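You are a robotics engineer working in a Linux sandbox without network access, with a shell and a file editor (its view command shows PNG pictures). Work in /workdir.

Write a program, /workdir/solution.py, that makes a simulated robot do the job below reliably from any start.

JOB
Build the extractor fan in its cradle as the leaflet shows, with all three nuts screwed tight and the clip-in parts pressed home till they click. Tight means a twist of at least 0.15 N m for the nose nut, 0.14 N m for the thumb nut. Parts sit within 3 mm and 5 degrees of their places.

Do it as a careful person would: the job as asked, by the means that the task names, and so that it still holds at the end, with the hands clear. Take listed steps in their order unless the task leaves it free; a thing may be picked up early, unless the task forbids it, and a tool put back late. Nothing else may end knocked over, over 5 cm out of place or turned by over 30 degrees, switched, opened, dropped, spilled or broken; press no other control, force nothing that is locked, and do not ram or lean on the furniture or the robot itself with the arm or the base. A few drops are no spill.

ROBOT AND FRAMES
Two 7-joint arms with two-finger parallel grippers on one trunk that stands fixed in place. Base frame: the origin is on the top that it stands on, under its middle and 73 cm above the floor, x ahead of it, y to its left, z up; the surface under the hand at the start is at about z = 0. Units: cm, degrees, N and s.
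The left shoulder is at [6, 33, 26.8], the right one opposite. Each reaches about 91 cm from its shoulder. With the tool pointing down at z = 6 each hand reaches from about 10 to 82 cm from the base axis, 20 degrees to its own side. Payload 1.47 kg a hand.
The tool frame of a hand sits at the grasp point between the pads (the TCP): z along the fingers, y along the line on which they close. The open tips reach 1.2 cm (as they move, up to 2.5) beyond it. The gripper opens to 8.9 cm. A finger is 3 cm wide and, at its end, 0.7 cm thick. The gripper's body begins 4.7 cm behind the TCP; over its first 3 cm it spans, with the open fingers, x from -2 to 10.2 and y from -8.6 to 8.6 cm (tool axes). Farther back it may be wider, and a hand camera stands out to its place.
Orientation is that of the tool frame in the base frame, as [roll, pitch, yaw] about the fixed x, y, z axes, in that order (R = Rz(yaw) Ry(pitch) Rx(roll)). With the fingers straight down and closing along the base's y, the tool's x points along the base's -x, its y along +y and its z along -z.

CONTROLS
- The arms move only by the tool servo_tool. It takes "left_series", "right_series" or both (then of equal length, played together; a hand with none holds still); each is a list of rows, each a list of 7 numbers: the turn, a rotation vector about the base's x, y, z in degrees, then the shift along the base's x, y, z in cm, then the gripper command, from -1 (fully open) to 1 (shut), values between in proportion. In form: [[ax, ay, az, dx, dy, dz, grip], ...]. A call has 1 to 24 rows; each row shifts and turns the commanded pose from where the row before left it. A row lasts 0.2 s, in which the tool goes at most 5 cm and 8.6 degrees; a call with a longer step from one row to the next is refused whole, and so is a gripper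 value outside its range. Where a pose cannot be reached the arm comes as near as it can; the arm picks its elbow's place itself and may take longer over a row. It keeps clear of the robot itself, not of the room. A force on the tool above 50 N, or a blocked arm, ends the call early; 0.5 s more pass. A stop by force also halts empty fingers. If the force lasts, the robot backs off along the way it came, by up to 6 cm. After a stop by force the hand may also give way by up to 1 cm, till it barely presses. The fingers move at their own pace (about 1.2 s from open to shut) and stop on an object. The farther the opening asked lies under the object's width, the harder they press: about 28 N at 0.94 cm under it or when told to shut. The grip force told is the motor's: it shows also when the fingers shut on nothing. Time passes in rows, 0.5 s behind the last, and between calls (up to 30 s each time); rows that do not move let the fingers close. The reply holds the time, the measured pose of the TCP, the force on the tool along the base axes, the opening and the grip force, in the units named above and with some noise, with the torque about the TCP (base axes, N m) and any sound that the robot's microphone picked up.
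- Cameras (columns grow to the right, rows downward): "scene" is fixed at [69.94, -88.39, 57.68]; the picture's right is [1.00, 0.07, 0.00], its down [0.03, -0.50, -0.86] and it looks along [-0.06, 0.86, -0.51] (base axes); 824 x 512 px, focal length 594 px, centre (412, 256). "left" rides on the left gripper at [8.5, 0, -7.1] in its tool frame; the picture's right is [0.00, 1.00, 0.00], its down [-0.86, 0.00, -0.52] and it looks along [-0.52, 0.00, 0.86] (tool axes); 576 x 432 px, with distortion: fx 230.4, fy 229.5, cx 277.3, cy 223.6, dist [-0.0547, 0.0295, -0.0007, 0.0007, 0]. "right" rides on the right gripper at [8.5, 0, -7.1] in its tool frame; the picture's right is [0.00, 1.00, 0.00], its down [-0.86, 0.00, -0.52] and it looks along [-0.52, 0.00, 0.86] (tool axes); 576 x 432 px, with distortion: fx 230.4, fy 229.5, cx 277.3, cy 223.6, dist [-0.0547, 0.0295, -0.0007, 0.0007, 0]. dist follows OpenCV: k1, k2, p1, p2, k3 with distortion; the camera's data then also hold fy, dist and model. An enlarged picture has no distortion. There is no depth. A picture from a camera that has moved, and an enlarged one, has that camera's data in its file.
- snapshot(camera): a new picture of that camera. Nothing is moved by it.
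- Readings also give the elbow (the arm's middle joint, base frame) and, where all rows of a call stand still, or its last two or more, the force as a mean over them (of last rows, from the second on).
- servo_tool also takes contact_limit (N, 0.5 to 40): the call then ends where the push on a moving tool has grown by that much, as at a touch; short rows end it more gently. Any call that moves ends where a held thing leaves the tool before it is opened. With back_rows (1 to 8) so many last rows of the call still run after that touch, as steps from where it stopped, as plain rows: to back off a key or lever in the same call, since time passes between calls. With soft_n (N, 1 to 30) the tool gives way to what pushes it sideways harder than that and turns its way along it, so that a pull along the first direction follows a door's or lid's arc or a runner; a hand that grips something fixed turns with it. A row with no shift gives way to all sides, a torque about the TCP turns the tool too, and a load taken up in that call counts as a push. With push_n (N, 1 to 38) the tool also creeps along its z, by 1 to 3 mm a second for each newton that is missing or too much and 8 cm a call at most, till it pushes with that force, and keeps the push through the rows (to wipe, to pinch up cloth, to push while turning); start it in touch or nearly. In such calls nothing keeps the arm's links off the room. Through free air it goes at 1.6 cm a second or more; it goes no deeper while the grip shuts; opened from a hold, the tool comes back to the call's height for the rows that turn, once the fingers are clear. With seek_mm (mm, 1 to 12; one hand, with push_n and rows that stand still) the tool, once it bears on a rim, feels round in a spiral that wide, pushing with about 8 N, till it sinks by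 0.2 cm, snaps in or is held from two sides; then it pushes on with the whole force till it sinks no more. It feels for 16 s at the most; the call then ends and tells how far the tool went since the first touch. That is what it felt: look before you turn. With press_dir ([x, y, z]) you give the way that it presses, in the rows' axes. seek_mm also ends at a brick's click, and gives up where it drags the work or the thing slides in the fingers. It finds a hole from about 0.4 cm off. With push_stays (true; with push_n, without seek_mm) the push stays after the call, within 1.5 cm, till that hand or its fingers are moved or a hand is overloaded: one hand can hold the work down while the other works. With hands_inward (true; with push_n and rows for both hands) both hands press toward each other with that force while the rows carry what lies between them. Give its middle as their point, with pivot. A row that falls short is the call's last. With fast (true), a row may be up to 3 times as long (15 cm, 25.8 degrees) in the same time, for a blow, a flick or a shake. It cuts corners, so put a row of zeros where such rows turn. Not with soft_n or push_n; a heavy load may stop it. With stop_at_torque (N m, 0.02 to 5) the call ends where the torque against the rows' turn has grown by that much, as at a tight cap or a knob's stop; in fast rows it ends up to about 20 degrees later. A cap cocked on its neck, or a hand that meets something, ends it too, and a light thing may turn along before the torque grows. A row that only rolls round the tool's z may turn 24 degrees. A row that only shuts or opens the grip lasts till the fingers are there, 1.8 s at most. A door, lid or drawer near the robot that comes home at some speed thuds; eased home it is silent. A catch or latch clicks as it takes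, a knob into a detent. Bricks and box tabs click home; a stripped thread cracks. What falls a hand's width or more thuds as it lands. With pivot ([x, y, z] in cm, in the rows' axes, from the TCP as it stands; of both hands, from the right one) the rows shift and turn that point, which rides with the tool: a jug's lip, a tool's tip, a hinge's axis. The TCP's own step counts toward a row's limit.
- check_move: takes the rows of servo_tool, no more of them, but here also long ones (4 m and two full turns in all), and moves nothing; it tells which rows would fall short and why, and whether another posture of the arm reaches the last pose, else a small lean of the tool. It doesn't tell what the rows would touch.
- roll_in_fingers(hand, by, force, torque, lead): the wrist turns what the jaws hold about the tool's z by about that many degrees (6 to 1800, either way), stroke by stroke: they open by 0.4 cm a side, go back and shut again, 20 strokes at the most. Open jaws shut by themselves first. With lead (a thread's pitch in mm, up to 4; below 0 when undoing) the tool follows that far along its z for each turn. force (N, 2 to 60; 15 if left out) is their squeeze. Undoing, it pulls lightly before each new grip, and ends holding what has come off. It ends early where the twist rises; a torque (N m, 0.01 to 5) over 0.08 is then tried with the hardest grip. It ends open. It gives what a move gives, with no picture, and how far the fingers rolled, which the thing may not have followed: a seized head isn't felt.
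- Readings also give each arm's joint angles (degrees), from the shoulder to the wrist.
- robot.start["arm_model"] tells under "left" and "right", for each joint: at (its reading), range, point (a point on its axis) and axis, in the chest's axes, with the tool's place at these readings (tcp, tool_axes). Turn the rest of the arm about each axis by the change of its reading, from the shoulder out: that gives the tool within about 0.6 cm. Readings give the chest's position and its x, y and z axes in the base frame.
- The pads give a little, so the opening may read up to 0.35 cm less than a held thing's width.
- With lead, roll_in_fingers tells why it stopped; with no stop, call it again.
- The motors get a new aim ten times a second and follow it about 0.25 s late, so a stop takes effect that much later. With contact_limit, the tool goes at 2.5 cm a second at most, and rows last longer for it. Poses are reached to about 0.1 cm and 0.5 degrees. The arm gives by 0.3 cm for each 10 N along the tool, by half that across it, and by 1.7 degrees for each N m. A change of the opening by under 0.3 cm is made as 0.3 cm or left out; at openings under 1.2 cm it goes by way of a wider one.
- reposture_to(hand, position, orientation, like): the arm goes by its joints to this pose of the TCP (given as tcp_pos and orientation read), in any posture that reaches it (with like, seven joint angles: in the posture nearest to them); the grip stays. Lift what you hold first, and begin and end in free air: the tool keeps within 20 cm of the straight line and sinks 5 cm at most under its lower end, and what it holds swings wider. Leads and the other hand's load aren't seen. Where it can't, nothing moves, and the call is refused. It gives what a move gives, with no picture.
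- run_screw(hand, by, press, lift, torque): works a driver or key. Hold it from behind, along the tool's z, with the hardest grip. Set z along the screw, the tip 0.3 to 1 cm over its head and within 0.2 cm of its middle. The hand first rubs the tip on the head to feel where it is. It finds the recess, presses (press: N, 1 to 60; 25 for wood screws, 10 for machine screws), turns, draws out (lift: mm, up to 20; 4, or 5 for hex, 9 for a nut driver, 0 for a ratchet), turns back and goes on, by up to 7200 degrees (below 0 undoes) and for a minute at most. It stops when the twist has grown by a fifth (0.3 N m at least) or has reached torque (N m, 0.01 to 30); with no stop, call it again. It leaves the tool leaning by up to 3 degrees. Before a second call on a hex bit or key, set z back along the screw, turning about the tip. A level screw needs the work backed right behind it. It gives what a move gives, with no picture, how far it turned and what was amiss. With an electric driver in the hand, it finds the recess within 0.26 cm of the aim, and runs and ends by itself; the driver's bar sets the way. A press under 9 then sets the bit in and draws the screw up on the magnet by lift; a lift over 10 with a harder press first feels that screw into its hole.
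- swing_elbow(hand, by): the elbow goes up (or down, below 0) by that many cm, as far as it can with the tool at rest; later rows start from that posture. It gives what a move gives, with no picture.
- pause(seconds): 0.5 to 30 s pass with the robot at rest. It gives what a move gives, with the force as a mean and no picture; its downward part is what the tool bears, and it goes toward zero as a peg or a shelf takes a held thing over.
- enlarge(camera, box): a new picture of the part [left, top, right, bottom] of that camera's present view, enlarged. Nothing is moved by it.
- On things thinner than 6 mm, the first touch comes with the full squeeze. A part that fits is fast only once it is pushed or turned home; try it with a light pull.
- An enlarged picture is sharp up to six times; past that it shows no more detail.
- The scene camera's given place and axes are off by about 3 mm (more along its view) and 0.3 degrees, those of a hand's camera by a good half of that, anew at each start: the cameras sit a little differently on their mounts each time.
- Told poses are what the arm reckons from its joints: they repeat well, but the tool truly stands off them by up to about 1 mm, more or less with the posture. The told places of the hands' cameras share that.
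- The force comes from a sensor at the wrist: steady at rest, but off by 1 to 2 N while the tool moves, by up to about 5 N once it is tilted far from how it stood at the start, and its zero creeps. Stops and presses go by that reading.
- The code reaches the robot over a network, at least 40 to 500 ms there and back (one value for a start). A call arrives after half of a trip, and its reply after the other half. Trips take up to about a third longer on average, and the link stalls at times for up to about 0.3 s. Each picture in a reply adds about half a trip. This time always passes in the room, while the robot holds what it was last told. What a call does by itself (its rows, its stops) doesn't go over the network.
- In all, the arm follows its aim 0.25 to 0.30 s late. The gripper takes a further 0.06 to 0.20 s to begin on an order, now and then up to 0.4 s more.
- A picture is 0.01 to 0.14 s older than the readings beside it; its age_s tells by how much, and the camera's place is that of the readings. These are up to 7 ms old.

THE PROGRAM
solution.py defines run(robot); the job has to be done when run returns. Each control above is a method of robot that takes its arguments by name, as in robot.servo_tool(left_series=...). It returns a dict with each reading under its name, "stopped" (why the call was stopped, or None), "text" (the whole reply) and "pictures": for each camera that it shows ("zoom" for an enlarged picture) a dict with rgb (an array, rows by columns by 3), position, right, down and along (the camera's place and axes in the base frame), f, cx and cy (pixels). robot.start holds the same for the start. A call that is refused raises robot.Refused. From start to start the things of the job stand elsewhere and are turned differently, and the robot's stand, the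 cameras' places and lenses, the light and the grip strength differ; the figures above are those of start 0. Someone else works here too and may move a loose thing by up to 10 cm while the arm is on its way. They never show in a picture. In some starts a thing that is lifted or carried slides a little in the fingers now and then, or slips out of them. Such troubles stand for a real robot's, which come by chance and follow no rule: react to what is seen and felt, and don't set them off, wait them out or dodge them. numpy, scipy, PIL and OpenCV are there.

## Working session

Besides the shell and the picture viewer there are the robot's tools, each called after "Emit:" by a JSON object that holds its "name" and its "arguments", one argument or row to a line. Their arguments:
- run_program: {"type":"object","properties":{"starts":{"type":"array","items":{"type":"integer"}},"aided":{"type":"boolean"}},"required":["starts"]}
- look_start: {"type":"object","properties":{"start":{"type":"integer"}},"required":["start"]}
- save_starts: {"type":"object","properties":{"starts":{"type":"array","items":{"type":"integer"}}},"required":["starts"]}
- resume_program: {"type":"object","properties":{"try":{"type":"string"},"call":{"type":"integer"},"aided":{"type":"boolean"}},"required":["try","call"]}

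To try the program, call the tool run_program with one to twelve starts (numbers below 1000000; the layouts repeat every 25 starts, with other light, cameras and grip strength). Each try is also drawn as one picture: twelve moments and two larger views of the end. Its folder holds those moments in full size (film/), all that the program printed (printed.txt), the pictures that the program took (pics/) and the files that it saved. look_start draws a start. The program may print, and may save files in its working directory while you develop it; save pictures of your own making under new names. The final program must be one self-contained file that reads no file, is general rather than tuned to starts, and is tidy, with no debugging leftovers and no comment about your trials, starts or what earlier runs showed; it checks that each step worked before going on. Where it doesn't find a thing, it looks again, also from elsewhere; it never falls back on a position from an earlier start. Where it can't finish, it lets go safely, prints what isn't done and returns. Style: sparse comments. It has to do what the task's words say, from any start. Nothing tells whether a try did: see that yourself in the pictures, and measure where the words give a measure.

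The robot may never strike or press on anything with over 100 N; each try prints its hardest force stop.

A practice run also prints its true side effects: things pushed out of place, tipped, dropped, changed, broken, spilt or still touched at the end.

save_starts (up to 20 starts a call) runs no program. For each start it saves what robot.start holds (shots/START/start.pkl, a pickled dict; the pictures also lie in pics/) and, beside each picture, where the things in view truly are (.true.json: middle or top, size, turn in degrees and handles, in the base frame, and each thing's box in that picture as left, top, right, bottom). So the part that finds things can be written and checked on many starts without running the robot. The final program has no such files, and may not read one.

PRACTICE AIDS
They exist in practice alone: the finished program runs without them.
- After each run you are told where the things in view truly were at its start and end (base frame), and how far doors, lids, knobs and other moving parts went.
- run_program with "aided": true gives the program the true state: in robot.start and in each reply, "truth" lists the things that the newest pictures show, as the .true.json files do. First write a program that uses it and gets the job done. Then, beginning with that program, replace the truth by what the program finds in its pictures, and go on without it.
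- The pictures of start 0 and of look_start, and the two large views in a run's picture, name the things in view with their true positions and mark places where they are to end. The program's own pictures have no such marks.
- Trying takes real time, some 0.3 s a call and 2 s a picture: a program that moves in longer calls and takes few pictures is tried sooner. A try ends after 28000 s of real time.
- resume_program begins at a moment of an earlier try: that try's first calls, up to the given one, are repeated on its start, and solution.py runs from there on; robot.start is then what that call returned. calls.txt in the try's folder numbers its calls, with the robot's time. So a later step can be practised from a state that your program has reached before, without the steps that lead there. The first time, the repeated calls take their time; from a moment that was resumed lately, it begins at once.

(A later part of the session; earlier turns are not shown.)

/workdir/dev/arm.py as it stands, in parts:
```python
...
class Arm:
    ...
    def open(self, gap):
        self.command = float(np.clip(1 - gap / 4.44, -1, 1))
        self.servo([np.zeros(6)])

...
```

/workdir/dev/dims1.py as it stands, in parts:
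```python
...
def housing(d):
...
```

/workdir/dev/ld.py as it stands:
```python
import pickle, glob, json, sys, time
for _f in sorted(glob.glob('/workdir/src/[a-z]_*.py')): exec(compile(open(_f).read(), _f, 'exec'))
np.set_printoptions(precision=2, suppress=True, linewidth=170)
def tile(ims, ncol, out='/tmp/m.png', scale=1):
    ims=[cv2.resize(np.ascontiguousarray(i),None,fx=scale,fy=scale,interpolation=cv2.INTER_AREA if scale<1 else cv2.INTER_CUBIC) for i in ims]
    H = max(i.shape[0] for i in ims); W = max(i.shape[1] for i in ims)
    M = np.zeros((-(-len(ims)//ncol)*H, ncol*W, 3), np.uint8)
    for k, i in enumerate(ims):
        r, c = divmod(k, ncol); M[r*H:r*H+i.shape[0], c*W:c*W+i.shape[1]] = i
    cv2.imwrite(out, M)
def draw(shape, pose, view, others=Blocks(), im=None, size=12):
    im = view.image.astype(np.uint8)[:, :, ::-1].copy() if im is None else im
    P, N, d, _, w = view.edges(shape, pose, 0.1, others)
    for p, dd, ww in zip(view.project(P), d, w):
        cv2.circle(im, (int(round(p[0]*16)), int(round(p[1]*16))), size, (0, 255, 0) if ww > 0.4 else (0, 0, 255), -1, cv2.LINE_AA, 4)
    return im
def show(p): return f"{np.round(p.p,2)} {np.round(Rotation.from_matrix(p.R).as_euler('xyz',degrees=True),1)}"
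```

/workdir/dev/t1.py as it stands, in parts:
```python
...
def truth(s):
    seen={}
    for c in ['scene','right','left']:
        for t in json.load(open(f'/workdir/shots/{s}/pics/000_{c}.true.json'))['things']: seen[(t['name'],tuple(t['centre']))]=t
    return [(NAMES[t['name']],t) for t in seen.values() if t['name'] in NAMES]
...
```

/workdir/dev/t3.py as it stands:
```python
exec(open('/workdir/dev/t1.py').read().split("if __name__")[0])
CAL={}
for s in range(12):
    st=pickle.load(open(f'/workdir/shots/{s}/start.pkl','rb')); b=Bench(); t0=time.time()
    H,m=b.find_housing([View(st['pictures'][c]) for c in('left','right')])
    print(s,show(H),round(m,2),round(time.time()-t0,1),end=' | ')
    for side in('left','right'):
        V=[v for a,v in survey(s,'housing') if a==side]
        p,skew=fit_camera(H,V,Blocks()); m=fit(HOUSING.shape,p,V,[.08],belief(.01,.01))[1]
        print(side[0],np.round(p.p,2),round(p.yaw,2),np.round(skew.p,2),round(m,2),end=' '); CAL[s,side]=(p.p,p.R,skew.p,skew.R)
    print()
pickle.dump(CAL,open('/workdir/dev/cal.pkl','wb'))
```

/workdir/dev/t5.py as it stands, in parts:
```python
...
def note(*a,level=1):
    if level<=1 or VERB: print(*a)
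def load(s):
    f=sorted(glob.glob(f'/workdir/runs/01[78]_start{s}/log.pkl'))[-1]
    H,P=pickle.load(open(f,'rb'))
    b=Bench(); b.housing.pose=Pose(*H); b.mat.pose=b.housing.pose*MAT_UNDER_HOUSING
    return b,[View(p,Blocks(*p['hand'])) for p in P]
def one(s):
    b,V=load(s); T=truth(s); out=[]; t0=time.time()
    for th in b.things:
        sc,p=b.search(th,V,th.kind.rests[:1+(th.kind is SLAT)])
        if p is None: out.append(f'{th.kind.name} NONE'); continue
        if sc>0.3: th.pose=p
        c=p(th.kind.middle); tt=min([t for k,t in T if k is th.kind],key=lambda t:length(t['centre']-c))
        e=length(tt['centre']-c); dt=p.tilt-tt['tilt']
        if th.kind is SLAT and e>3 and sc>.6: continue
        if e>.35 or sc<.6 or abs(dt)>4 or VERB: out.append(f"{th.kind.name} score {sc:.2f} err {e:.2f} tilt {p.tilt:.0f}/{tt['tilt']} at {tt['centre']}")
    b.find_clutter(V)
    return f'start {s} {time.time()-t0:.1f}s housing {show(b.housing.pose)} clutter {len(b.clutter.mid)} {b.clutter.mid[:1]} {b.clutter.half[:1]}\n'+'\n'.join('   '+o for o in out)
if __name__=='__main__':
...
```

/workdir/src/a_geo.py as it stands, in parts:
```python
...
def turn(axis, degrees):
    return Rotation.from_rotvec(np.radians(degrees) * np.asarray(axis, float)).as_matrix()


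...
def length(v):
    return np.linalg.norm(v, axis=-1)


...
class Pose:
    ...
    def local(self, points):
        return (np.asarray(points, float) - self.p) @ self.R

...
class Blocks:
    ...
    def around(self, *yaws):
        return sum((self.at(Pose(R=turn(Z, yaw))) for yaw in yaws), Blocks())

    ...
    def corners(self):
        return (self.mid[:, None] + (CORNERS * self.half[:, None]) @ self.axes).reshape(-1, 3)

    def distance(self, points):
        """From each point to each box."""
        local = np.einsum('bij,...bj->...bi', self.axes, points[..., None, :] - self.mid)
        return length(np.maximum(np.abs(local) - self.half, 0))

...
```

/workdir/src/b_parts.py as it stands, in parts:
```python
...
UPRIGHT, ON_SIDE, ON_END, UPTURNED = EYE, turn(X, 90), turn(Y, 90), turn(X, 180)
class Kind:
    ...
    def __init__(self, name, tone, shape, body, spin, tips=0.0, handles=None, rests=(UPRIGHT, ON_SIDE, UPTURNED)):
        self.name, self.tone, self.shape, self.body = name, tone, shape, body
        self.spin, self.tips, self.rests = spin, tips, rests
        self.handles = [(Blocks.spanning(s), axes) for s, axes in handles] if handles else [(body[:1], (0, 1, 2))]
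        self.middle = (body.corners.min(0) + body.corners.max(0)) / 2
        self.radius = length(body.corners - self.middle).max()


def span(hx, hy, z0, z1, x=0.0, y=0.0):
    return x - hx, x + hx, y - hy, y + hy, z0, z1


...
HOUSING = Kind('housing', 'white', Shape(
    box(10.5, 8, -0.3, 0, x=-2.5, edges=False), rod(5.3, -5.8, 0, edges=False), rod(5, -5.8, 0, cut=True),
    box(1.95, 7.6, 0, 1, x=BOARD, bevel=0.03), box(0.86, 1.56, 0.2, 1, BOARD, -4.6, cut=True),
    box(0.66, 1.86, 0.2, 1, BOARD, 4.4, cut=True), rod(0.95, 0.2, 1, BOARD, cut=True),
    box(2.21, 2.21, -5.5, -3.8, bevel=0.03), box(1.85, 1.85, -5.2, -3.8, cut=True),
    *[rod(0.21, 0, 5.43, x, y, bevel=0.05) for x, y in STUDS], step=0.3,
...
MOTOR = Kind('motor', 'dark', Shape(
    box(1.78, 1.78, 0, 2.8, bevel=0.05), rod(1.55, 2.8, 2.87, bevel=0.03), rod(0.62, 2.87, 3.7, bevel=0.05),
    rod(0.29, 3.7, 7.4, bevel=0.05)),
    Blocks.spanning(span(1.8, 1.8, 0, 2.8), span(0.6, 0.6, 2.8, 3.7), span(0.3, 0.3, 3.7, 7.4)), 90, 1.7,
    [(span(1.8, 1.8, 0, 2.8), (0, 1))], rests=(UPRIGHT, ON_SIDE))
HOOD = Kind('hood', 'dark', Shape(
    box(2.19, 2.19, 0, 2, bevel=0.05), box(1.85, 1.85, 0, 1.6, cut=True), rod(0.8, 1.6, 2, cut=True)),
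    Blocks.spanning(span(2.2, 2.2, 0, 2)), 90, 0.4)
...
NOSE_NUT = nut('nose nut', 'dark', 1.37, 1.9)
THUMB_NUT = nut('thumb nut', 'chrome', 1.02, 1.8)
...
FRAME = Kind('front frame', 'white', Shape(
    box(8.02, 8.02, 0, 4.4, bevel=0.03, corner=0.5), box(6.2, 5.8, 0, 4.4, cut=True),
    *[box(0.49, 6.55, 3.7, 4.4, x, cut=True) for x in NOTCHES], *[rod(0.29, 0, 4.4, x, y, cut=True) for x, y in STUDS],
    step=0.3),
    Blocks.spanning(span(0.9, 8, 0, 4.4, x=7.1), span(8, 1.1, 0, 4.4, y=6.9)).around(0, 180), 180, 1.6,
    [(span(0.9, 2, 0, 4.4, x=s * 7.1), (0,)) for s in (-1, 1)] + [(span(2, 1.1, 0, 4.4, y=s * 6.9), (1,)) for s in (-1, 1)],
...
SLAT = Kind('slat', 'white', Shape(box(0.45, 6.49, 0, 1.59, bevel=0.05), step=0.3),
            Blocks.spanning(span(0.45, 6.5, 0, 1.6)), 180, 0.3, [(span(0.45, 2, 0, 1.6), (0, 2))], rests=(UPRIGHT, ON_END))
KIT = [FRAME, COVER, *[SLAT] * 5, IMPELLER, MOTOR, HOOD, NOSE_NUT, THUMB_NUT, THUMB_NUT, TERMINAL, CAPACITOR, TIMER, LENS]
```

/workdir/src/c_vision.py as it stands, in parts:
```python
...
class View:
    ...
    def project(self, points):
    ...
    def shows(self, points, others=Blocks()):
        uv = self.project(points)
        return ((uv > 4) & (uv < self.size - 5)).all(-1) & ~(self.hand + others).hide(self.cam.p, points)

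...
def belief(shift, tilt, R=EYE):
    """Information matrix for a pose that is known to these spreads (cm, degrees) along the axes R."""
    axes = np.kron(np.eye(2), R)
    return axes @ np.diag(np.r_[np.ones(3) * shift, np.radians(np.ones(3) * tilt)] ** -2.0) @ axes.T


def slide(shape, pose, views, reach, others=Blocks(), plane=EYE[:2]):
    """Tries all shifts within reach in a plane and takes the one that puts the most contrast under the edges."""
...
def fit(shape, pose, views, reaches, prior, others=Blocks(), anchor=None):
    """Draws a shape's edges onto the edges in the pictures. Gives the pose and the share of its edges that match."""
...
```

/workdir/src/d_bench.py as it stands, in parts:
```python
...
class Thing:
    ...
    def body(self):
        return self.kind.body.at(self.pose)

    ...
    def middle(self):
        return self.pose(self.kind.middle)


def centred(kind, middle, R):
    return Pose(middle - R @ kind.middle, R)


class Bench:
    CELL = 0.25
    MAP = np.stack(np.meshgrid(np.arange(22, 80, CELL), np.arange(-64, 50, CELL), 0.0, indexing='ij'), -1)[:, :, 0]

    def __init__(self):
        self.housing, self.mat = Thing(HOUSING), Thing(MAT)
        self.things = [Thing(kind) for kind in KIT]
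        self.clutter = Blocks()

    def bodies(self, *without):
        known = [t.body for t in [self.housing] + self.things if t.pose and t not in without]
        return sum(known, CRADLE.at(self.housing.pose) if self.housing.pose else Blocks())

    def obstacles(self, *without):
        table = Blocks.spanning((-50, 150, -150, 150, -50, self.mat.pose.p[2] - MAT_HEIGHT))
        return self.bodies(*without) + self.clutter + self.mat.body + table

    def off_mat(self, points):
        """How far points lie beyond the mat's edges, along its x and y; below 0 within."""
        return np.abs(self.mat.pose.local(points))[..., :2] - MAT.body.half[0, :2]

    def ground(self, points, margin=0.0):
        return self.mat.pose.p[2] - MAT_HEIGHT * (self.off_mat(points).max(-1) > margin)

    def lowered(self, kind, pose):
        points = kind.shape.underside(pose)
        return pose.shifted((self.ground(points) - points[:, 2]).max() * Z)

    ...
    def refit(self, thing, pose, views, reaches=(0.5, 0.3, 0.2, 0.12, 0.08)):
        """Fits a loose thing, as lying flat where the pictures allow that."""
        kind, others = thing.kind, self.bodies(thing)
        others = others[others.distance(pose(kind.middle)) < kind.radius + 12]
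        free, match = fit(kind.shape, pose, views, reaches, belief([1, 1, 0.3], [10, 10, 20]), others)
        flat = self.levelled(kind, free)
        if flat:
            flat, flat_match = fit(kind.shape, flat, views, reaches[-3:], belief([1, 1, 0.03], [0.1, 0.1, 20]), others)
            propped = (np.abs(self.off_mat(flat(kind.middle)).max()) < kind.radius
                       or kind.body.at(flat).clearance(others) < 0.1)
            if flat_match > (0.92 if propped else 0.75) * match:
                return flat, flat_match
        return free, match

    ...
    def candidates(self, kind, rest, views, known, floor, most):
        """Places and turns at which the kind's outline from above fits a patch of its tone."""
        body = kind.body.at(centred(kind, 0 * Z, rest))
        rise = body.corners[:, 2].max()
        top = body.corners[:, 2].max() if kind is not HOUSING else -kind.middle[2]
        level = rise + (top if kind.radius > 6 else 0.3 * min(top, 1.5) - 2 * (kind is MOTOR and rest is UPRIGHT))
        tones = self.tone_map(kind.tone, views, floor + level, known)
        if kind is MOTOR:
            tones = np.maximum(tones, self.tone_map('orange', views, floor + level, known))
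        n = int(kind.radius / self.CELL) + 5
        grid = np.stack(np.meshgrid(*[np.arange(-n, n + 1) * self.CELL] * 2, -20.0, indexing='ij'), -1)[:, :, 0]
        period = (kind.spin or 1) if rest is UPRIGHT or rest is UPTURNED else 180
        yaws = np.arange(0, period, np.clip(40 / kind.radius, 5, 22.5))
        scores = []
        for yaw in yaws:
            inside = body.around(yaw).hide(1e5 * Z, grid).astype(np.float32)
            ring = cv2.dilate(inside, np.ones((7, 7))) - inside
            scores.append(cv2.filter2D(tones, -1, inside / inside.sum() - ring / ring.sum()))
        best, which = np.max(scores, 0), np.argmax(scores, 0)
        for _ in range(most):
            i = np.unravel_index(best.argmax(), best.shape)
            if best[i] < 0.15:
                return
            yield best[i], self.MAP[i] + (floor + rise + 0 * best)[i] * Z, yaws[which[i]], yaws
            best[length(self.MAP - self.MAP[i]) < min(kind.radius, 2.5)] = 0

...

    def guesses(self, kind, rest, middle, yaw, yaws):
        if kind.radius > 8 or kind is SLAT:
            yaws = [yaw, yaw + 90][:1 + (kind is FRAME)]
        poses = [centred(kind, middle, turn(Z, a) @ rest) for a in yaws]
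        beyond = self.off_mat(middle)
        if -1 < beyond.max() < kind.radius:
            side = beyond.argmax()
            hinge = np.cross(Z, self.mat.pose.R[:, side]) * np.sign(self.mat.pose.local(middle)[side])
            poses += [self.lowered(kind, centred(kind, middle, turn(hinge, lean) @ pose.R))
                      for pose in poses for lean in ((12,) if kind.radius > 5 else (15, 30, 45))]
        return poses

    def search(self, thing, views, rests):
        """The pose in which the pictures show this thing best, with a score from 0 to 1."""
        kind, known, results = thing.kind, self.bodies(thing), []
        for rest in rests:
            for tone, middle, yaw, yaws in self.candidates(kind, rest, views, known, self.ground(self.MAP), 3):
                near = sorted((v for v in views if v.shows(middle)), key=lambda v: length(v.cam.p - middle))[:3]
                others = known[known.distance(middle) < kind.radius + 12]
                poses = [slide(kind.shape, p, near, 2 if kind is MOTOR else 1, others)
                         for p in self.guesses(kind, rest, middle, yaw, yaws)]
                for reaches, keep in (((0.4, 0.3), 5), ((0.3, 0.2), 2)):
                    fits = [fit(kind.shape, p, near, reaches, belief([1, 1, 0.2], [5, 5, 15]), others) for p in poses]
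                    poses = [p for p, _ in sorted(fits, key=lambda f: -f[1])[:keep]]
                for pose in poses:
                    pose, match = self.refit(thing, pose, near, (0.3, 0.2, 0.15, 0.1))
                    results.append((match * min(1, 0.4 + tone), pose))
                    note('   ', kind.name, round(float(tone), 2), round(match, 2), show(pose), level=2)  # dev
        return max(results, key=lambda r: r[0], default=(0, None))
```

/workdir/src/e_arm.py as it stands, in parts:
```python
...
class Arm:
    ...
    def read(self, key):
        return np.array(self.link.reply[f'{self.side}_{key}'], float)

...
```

View /tmp/m.png

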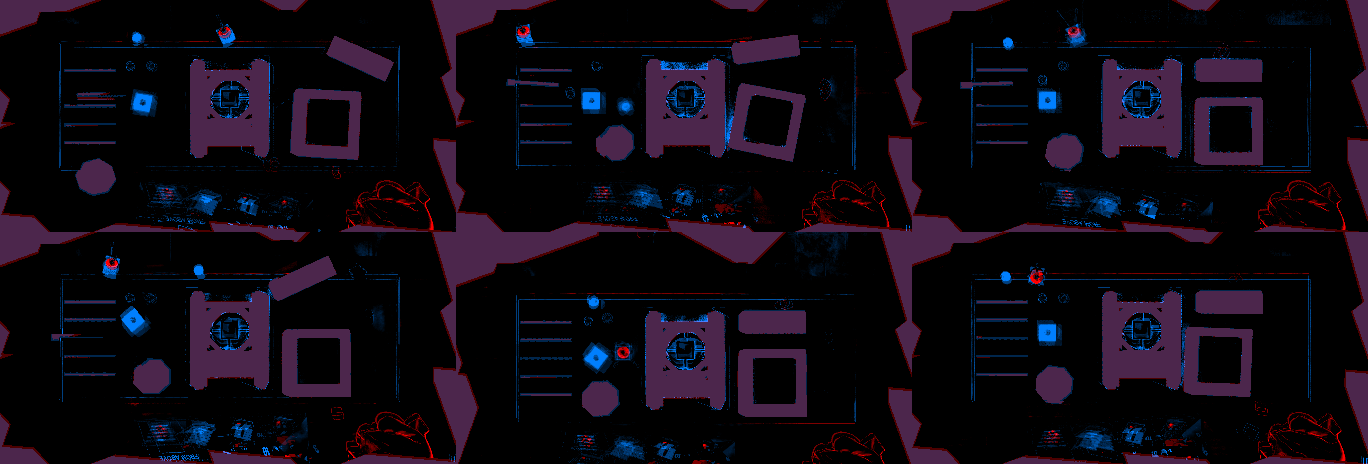

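```bash
cd /workdir && python3 - <<'EOF'
import re
def sub(f,a,b):
    s=open(f).read(); assert s.count(a)==1,(f,a,s.count(a)); open(f,'w').write(s.replace(a,b))
sub('src/b_parts.py',"self.middle = (body.corners.min(0) + body.corners.max(0)) / 2","self.middle = np.average(body.mid, 0, body.half.prod(1))")
sub('src/b_parts.py',"IMPELLER, MOTOR, HOOD, NOSE_NUT, THUMB_NUT","IMPELLER, HOOD, NOSE_NUT, MOTOR, THUMB_NUT")
sub('src/b_parts.py',"180, 0.3, [(span(0.45, 2","180, 0.8, [(span(0.45, 2")
sub('src/d_bench.py',"""        rise = body.corners[:, 2].max()
        top = body.corners[:, 2].max() if kind is not HOUSING else -kind.middle[2]
        level = rise + (top if kind.radius > 6 else 0.3 * min(top, 1.5) - 2 * (kind is MOTOR and rest is UPRIGHT))
""","""        rise = -body.corners[:, 2].min()
        level = rise + (body[:1].corners[:, 2].max() if kind.radius > 6.2 else 0.3 * min(rise, 1.5))
""")
sub('dev/t5.py',"c=p(th.kind.middle)","c=p((th.kind.body.corners.min(0)+th.kind.body.corners.max(0))/2)")
EOF
python3 -c "
exec(open('/workdir/dev/ld.py').read())
for k in set(KIT)|{HOUSING}: print(k.name,k.middle,round(k.radius,2))"
OMP_NUM_THREADS=1 python3 dev/t5.py 0 1 2 3 4 5 6 7 8 9 10 11 | grep -v '^$' | cut -c1-90; OMP_NUM_THREADS=1 python3 dev/t3.py 2>&1 | tail -5
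```

```text
nose nut [0.   0.   0.95] 1.76
capacitor [0.   0.   1.25] 1.58
thumb nut [0.  0.  0.9] 1.42
motor [0.  0.  1.6] 5.81
wiring cover [0.  0.  1.8] 8.53
housing [-2.56  0.   -1.63] 13.99
pilot lens [0.   0.   0.99] 1.18
impeller [0.   0.   0.93] 5.04
hood [0. 0. 1.] 3.27
terminal block [0.  0.  1.1] 2.02
slat [0.  0.  0.8] 6.56
timer module [0.   0.   1.25] 2.27
front frame [-0.   0.   2.2] 11.53
start 0 11.7s housing [55.29 -7.53  7.1 ] [0. 0. 0.] clutter 7 [[25.27  2.62 14.78]] [[ 1.
start 1 12.2s housing [55.25 -7.52  7.1 ] [0.  0.  0.2] clutter 7 [[22.27 -6.5  14.78]] [[
   motor score 0.55 err 0.86 tilt 0/31 at [72.3, -6.0, 4.0]
start 2 11.3s housing [55.3  -7.48  7.09] [ 0.   0.  -0.1] clutter 8 [[22.52 -2.87 14.78]]
   motor score 0.56 err 0.66 tilt 5/24 at [72.3, 33.0, 4.1]
start 3 11.8s housing [55.27 -7.54  7.1 ] [ 0.   0.  -0.1] clutter 7 [[22.02 -1.75 14.78]]
start 4 10.5s housing [50.31 -7.46  7.1 ] [0.  0.  0.1] clutter 5 [[18.52  2.75 14.78]] [[
start 5 12.1s housing [55.28 -7.52  7.1 ] [ 0.  0. -0.] clutter 7 [[21.77 -3.87 14.78]] [[
   motor score 0.38 err 48.27 tilt 0/31 at [72.2, 9.6, 4.0]
   terminal block score 0.77 err 0.14 tilt 77/90 at [39.3, -44.0, 2.0]
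start 6 11.4s housing [55.3  -7.54  7.1 ] [ 0.  0. -0.] clutter 7 [[23.77 -9.75 14.79]] [[
   motor score 0.69 err 0.27 tilt 19/23 at [72.4, -3.5, 4.1]
start 7 12.6s housing [55.27 -7.52  7.09] [0. 0. 0.] clutter 7 [[ 22.02 -11.75  14.77]] [[
start 8 12.0s housing [55.29 -7.53  7.09] [ 0.  0. -0.] clutter 7 [[21.02 -4.75 14.78]] [[
start 9 13.0s housing [55.29 -7.48  7.09] [0.  0.  0.1] clutter 7 [[ 22.77 -13.12  14.78]]
start 10 11.7s housing [ 50.22 -12.54   7.1 ] [ 0.   0.  -0.1] clutter 5 [[19.02 -8.87 14.
start 11 13.4s housing [55.3  -7.48  7.1 ] [0.  0.  0.1] clutter 7 [[22.52 -5.37 14.78]] [
   motor score 0.61 err 0.25 tilt 20/25 at [72.3, 21.8, 4.1]
   timer module score 0.80 err 0.09 tilt 108/69 at [69.9, -39.7, 1.5]
7 [55.31 -7.65  7.  ] [-0.1  0.1 -0.1] 0.87 2.3 | l [55.31 -7.59  7.09] -0.34 [ 0.17 -0.01 -0.19] 0.91 r [55.22 -7.45  7.09] 0.09 [ 0.07 -0.04 -0.35] 0.93 
8 [55.46 -7.43  7.22] [-0.1 -0.3  0.1] 0.86 2.3 | l [55.22 -7.47  7.09] 0.06 [-0.08 -0.21  0.15] 0.92 r [55.37 -7.56  7.11] 0.12 [-0.12 -0.14  0.09] 0.94 
9 [55.19 -7.62  7.28] [ 0.1 -0.1  0.2] 0.81 2.4 | l [55.28 -7.56  7.09] 0.04 [ 0.08 -0.    0.34] 0.93 r [55.29 -7.41  7.1 ] -0.15 [ 0.13 -0.02  0.06] 0.92 
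10 [ 50.07 -12.49   7.31] [0.3 0.2 0. ] 0.88 2.4 | l [ 50.2  -12.5    7.11] 0.08 [ 0.14 -0.07 -0.02] 0.93 r [ 50.26 -12.57   7.11] -0.16 [-0.06 -0.    0.28] 0.93 
11 [55.48 -7.57  7.11] [-0.1 -0.1  0.1] 0.79 2.3 | l [55.27 -7.45  7.1 ] 0.02 [ 0.02  0.03 -0.  ] 0.93 r [55.35 -7.52  7.1 ] 0.12 [-0.04 -0.24 -0.14] 0.93 
```

```bash
cd /workdir && cat dev/e8.py dev/e9.py | head -120; grep -h -i -E "heard|stopped|twist" runs/01[0-3]_start0/printed.txt | sort | uniq -c | sort -rn | cut -c1-260 | head -20
```

```text
def run(robot):
    b = Bot(robot); h = 'right'; b.grip['left'] = gcmd(4.2)
    b.move('left', b.pose('left')[0]+[0,0,10]); rep(b, 'left', [42, 45, 32], 60)
    H = np.array([55.41, -7.56])
    def release(w, up=10):
        grip(b, h, w+1.0); p, R = b.pose(h); b.move(h, p-R[:,2]*3); b.move(h, p-R[:,2]*3+[0,0,up])
    def tr(*names):
        for t in b.r.snapshot(camera='scene').get('truth', []):
            if t['name'] in names: print('   truth', t['name'], t['centre'], t['yaw'], t['tilt'], t['foot_top_z'])
    def stand(name, xy, z0, yaw, w, thick, height, S):
        pick(b, h, xy, z0+0.2, yaw, w)
        shot(b, h, b.pose(h)[0]-[0,0,1.5], 2.5, name)
        rep(b, h, [*S, 15], -90); b.move(h, [*S, 1.4+tip(w)+0.5]); down(b, h, 1, 3); release(w); tr(name)
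        # part's top points to the tool's back (-y); lean back 55 degrees
        T = Rx(55); R = T@Rz(-90)@DOWN
        c = np.array([*S, 0])+[0, -height/2, 1.2]
        corner = c+[0, -0.0, 0.15]
        lo = np.array([-1.55, 0, tip(w)])
        p = corner-R@lo+[0, -0.0, -0.1]
        grip(b, h, w+1.6); rep(b, h, p+[0,0,10], -90, T); b.move(h, p-R[:,2]*2+[0,0,.5], R); fine(b, h, p, R); say(b, h, 'at'); zoom(b, 'scene', p, 6)
        grip(b, h, 0); say(b, h, 'tilted grip'); b.move(h, p+[0,0,6]); tr(name); shot(b, h, b.pose(h)[0]+R[:,2]*2, 2.5)
        R2 = Rx(-90)@R; base = np.array([*S, 1.2+thick/2])+[0, height/2, 0]
        p2 = np.array([*S, 1.2])+Rx(-90)@(p-base)
        b.move(h, p2+[0,0,6], R2); say(b, h, 'turned'); tr(name); b.move(h, p2+[0,0,.4], R2); down(b, h, 1, 3); zoom(b, 'scene', p2, 8); release(w); tr(name)
    S = (55, -47)
    stand('timer module', (67.9, -13.05), 1.2, -121, 3.6, 1.2, 2.5, S)
    t = [t for t in b.last.get('truth', []) or robot.snapshot(camera='scene')['truth'] if t['name'] == 'timer module']
    t = [t for t in robot.snapshot(camera='scene')['truth'] if t['name'] == 'timer module'][0]
    pick(b, h, np.array(t['centre'][:2])+[0.07, -0.07], 2.45, -180+((t["yaw"]+90)%180-90), 1.2)
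    P = H+[-10.6, 4.4]
    rep(b, h, [*P, 20], -180+90-0); b.move(h, [*P, 13]);
    rep(b, h, [*P, 20], -90); b.move(h, [*P, 13]); fine(b, h, np.array([*P, 8.1+0.4+1.25+tip(1.2)]), Rz(-90)@DOWN); shot(b, h, [*P, 8.5], 3, 'timer module')
    down(b, h, 2, 5); push(b, h, 10); tr('timer module'); push(b, h, 20); push(b, h, 27); tr('timer module'); release(1.2); shot(b, h, [*P, 8.5], 3, 'timer module')
import pickle
def run(robot):
    link = Link(robot); L, R = Arm(link, 'left'), Arm(link, 'right'); log = []
    T = [t for t in robot.start['truth'] if t['name'] == 'grille slat' and abs(t['yaw']-90) < .1 and t['tilt'] == 0]
    H = np.array([55.3, -7.5, 7.1])
    if T[0]['centre'][1] < 25: H[1] -= 5
    if abs((T[0]['centre'][0]-48.8+2.25) % 4.5-2.25) > 0.2: H[0] -= 5
    print(H)
    corners = lambda x0, x1, y0, y1, z: np.array([[x, y, z] for x in (x0, x1) for y in (y0, y1)])
    def park(a): print('park', a.swing(Pose([36, 46*a.sign, 32], turn(Z, 70*a.sign)@DOWN)))
    park(L)
    for a in (R, L):
        for yaw, lean in ((40, 0), (160, 15), (270, -10)):
            for d in (30, 28, 26, 24):
                ok = a.swing(a.viewpoint(H-[2.5, 0, 0], a.sign*yaw, d, lean))
                if ok: break
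            print(a.side, yaw, ok, d, a.pose.p)
            log.append((a.side, 'housing', a.look(H+corners(-13, 8, -8, 8, 0))))
        yc = H[1]+a.sign*28
        for yaw, x, lean in ((180, 54, 10), (30, 49, 10)):
            ok = a.swing(Pose([x, yc, 33], turn(Z, a.sign*yaw)@turn(Y, lean)@DOWN)); print(a.side, 'survey', yaw, ok)
            for x0, x1 in ((26, 53), (49, 76)):
                log.append((a.side, 'survey', a.look(corners(x0, x1, yc-19, yc+19, 1.2), 0)))
        park(a)
    for l in log: l[2].image = None
    pickle.dump([(s, n, dict(rgb=v.rgb, position=v.told.p, right=v.told.R[:,0], down=v.told.R[:,1], along=v.told.R[:,2], f=v.f[0], fy=v.f[1], cx=v.centre[0]+.5, cy=v.centre[1]+.5), (v.tool[0].p, v.tool[0].R, v.tool[1])) for s, n, v in log], open('log.pkl', 'wb'))
      1 turn: [55.24, -7.48, 11.28] [-179.5, 0.1, 30.7] F=[0.7, -0.5, 0.9] T=[0.04, 0.04, -0.02] gap=2.75 gf=28.2 stopped in row 3 (left hand): the torque grew by the amount asked; the commanded pose is now the measured one
      1 roll t=396.3: [55.29, -7.48, 11.17] [-180.0, 0.1, -93.8] F=[-0.1, 0.0, -0.5] T=[0.02, -0.01, 0.0] gap=4.19 gf=0.0 fingers rolled: 229.0 | strokes: 4 | stopped: it turns too hard, or the strokes slip, at about 0.53 N m
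      1 roll t=365.4: [55.27, -7.53, 11.21] [-179.7, -0.1, -19.4] F=[0.1, -0.1, -0.3] T=[0.02, 0.02, 0.0] gap=4.19 gf=0.1 fingers rolled: 10.0 | strokes: 2 | stopped: the twist at the wrist rose to the torque asked for
      1 roll t=352.1: [55.28, -7.51, 11.24] [-179.8, 0.0, 2.0] F=[0.1, -0.4, 0.0] T=[0.07, 0.03, 0.0] gap=4.16 gf=0.0 fingers rolled: 7.0 | strokes: 2 | stopped: the twist at the wrist rose to the torque asked for
      1 roll t=338.8: [55.28, -7.51, 11.25] [-179.6, 0.0, 13.5] F=[0.4, -0.2, -0.2] T=[0.04, 0.06, 0.0] gap=4.19 gf=0.1 fingers rolled: 1.0 | strokes: 2 | stopped: the twist at the wrist rose to the torque asked for
      1 push25{}: [55.28, -7.46, 6.44] [-179.9, 0.0, -89.8] F=[-11.1, 9.8, 25.7] T=[0.32, 0.41, -0.02] gap=4.4 gf=27.8 heard: snap
      1 down: [55.25, -7.57, 9.88] [-179.8, 0.2, -90.0] F=[-0.3, 0.2, 0.3] T=[0.0, -0.03, 0.01] gap=3.36 gf=27.9 stopped in row 14 (left hand): the force on the tool changed by as much as was asked; the commanded pose now lies on the row's line, as far along a
      1 down: [55.24, -7.5, 6.57] [-179.9, 0.0, -89.8] F=[0.0, -0.2, 0.9] T=[0.06, 0.06, 0.0] gap=4.4 gf=27.5 stopped in row 19 (left hand): the force on the tool changed by as much as was asked; the commanded pose now lies on the row's line, as far along as t
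      1 down: [55.19, -7.5, 12.21] [179.9, 0.1, -90.0] F=[0.0, 0.1, -0.1] T=[0.0, 0.0, 0.01] gap=2.75 gf=27.6 stopped in row 7 (left hand): the force on the tool changed by as much as was asked; the commanded pose now lies on the row's line, as far along as th
      1 down: [55.14, -7.48, 7.66] [179.7, 0.4, -89.6] F=[0.1, -0.3, -1.6] T=[0.03, 0.03, 0.01] gap=3.6 gf=28.2 stopped in row 7 (left hand): the force on the tool changed by as much as was asked; the commanded pose now lies on the row's line, as far along as 
```

```bash
cd /workdir && cat > /tmp/a.py <<'EOF'
exec(open('/workdir/dev/t5.py').read().split("if __name__=='__main__':\n    from")[0])
ims=[]
for s in (1,2,5,6,9,11):
    b,V=load(s); t=[t for k,t in truth(s) if k is MOTOR][0]; c=np.array(t['centre'])
    print(s,t['centre'],t['tilt'],t['yaw'])
    for th in b.things[:10]:
        sc,p=b.search(th,V,th.kind.rests[:1+(th.kind is SLAT)]); th.pose=p
    known=b.bodies(); th=b.things[10]
    for tone,m,_,_ in b.candidates(MOTOR,UPRIGHT,V,known,b.ground(b.MAP),3): print('   cand',round(float(tone),2),m)
    R=turn(Y,t['tilt'])@turn(Z,t['yaw']); P=Pose(c-R@[0,0,3.7],R); near=sorted((v for v in V if v.shows(c)), key=lambda v: length(v.cam.p - c))[:3]
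    P=slide(MOTOR.shape,P,near,1)
    p,m=b.refit(th,P,near); print('   from truth',show(p),round(p.tilt),round(m,2), 'lowered by',b.lowered(MOTOR,p).p-p.p, 'middle',p(MOTOR.middle), b.off_mat(p(MOTOR.middle)))
    for v in near[:2]:
        u=v.project(c); ims.append(cv2.resize(cv2.getRectSubPix(draw(MOTOR.shape,p,v,size=8),(130,130),tuple(u)),None,fx=2.5,fy=2.5))
tile(ims,4)
EOF
OMP_NUM_THREADS=1 python3 /tmp/a.py
```

```text
1 [72.3, -6.0, 4.0] 31 29.0
   cand 0.53 [71.   -6.75  1.6 ]
   cand 0.31 [28.5  -2.25  1.6 ]
   cand 0.29 [ 28.5  -11.75   1.6 ]
   from truth [70.39 -6.53  0.74] [12.1 27.5 31.3] 30 0.49 lowered by [0.   0.   0.37] middle [71.19 -6.44  2.13] [  2.14 -41.47]
2 [72.3, 33.0, 4.1] 24 101.0
   cand 0.44 [70.25 32.75  1.6 ]
   cand 0.3 [ 22.   -20.75   1.6 ]
   cand 0.28 [30.5  -7.25  1.6 ]
   from truth [70.83 32.75  0.64] [23.2 -1.1 99.7] 23 0.81 lowered by [0.   0.   0.07] middle [71.46 32.82  2.12] [ 2.31 -2.18]
5 [72.2, 9.6, 4.0] 31 -66.0
   cand 0.35 [27.25 -9.5   1.6 ]
   cand 0.31 [70.    8.75  1.6 ]
   cand 0.26 [28.   1.   1.6]
   from truth [70.36  9.36  0.85] [-29.2   8.3 -67.4] 30 0.59 lowered by [0.   0.   0.23] middle [71.16  9.48  2.24] [  2.07 -25.49]
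6 [72.4, -3.5, 4.1] 23 107.0
   cand 0.47 [70.75 -4.    1.61]
   cand 0.26 [32.5  -5.    1.61]
   cand 0.24 [30.25 -6.25  1.61]
   from truth [71.02 -3.76  0.68] [ 21.3  -4.5 106.6] 22 0.75 lowered by [0.   0.   0.08] middle [71.61 -3.7   2.17] [  2.5  -38.66]
9 [71.6, -0.4, 4.3] 20 49.0
   cand 0.41 [71.  -0.5  1.6]
   cand 0.3 [30.  -9.   1.6]
   cand 0.28 [62.75 -2.75  2.8 ]
   from truth [70.37 -0.37  0.73] [14.4 12.6 49.1] 19 0.84 lowered by [0.   0.   0.05] middle [70.9  -0.38  2.24] [  1.82 -35.42]
11 [72.3, 21.8, 4.1] 25 -14.0
   cand 0.46 [70.25 22.25  1.6 ]
   cand 0.3 [ 29.75 -11.     1.6 ]
   cand 0.28 [29.25 -0.5   1.6 ]
   from truth [70.77 22.2   0.7 ] [ -1.9  23.6 -15.1] 24 0.78 lowered by [0.   0.   0.04] middle [71.4  22.08  2.17] [  2.36 -12.98]
```

View /tmp/m.png

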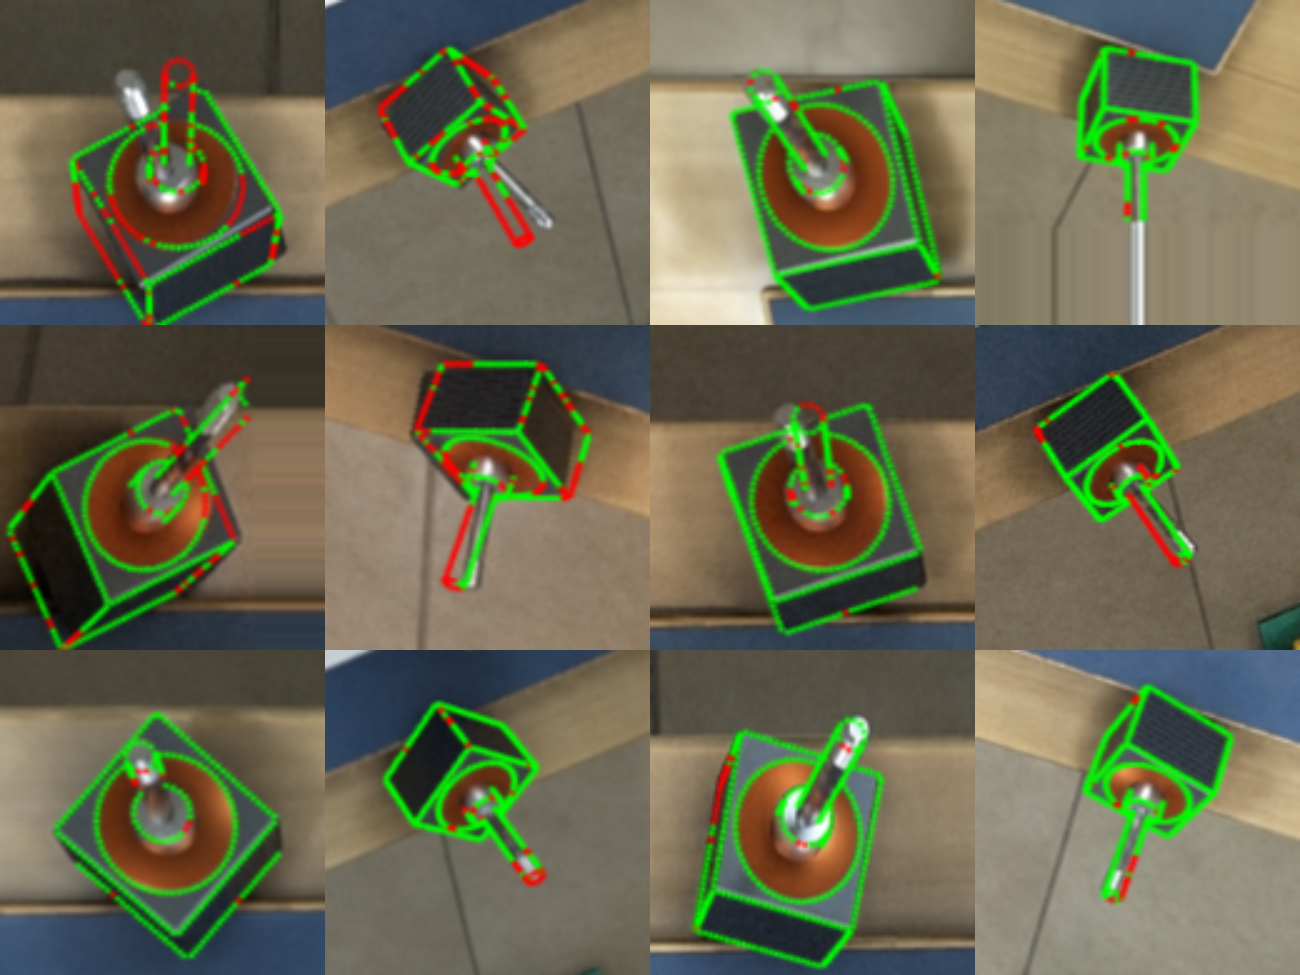

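```bash
cd /workdir && cat > dev/sub.py <<'EOF'
def sub(f,a,b):
    f='/workdir/src/'+f if '/' not in f else f
    s=open(f).read(); assert s.count(a)==1,(f,a,s.count(a)); open(f,'w').write(s.replace(a,b))
def cut(f,a,b,new):
    """replace from the start of a up to the start of b (b None: end of file)"""
    f='/workdir/src/'+f if '/' not in f else f
    s=open(f).read(); assert s.count(a)==1,(f,a,s.count(a)); i=s.index(a); j=s.index(b,i+1) if b else len(s)
    open(f,'w').write(s[:i]+new+s[j:])
EOF
python3 - <<'EOF'
exec(open('/workdir/dev/sub.py').read())
cut('d_bench.py',"    def guesses(self",None,'''    def guesses(self, kind, rest, middle, yaw, yaws):
        """Poses to start a fit from: flat, and leaning where the mat's edge is near."""
        if kind.radius > 8 or kind is SLAT:
            yaws = [yaw, yaw + 90][:1 + (kind is FRAME)]
        poses = [centred(kind, middle, turn(Z, a) @ rest) for a in yaws]
        beyond = self.off_mat(middle)
        if -1 < beyond.max() < kind.radius:
            side = beyond.argmax()
            out = self.mat.pose.R[:, side] * np.sign(self.mat.pose.local(middle)[side])
            for pose in list(poses):
                own = [way for way in np.r_[pose.R.T, -pose.R.T] if 0.6 < way @ out < 0.97 and 0 < kind.spin]
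                poses += [self.lowered(kind, centred(kind, middle, turn(np.cross(Z, way), lean) @ pose.R))
                          for way in [out] + own for lean in ((12,) if kind.spin % 90 or kind.radius > 6 else (15, 30, 45))]
        return poses

    def likeliest(self, thing, poses, views, reach):
        kind, others = thing.kind, self.around(thing, poses[0])
        poses = [slide(kind.shape, pose, views, reach, others) for pose in poses]
        for reaches, keep in (((0.4, 0.3), 6), ((0.3, 0.2), 2)):
            fits = [fit(kind.shape, pose, views, reaches, belief([1, 1, 0.2], [5, 5, 15]), others) for pose in poses]
            poses = [pose for pose, _ in sorted(fits, key=lambda f: -f[1])[:keep]]
        return max((self.refit(thing, pose, views, (0.3, 0.2, 0.15, 0.1)) for pose in poses), key=lambda f: f[1])

    def search(self, thing, views, rests):
        """The pose in which the pictures show this thing best, with a score from 0 to 1."""
        kind, results = thing.kind, [(None, 0)]
        for rest in rests:
            for tone, middle, yaw, yaws in self.candidates(kind, rest, views, self.bodies(thing), self.ground(self.MAP), 3):
                near = nearest(views, middle)
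                pose, match = self.likeliest(thing, self.guesses(kind, rest, middle, yaw, yaws), near, min(kind.radius / 2, 2))
                while 0.4 < match < 0.78:
                    shaken = [centred(kind, pose(kind.middle), turn(axis, 12) @ pose.R) for axis in np.r_[EYE, -EYE]]
                    other, better = self.likeliest(thing, shaken, near, 0.6)
                    if better < match + 0.02:
                        break
                    pose, match = other, better
                results.append((pose, match * min(1, 0.6 + tone)))
                note('   ', kind.name, round(float(tone), 2), round(match, 2), show(pose), level=2)  # dev
                if results[-1][1] > 0.8:
                    return results[-1]
        return max(results, key=lambda r: r[1])
''')
sub('d_bench.py','''        kind, others = thing.kind, self.bodies(thing)
        others = others[others.distance(pose(kind.middle)) < kind.radius + 12]
''','''        kind, others = thing.kind, self.around(thing, pose)
''')
sub('d_bench.py','''    def obstacles(self''','''    def around(self, thing, pose):
        others = self.bodies(thing)
        return others[others.distance(pose(thing.kind.middle)) < thing.kind.radius + 12]

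    def obstacles(self''')
sub('d_bench.py','''class Bench:''','''def nearest(views, point):
    return sorted((view for view in views if view.shows(point)), key=lambda view: length(view.cam.p - point))[:3]


class Bench:''')
sub('dev/t5.py',"sc,p=b.search","p,sc=b.search")
sub('dev/t5.py',"or sc<.6 or","or sc<.7 or")
sub('dev/t5.py',"""s housing {show(b.housing.pose)} clutter {len(b.clutter.mid)} {b.clutter.mid[:1]} {b.clutter.half[:1]}""","s")
EOF
OMP_NUM_THREADS=1 python3 dev/t5.py 0 1 2 3 4 5 6 7 8 9 10 11 | grep -v '^$' | cut -c1-90
```

```text
start 0 9.8s
   pilot lens score 0.69 err 0.08 tilt 0/0 at [66.3, -40.5, 2.0]
start 1 9.2s
start 2 8.9s
start 3 8.2s
start 4 6.7s
start 5 15.9s
   thumb nut score 0.63 err 0.12 tilt 0/0 at [59.8, 17.1, 2.1]
   terminal block score 0.78 err 0.14 tilt 77/90 at [39.3, -44.0, 2.0]
   pilot lens score 0.70 err 0.09 tilt 0/0 at [48.8, -40.3, 2.0]
start 6 8.5s
start 7 8.7s
start 8 8.0s
start 9 9.6s
start 10 9.3s
start 11 8.8s
   timer module score 0.80 err 0.09 tilt 108/69 at [69.9, -39.7, 1.5]
```

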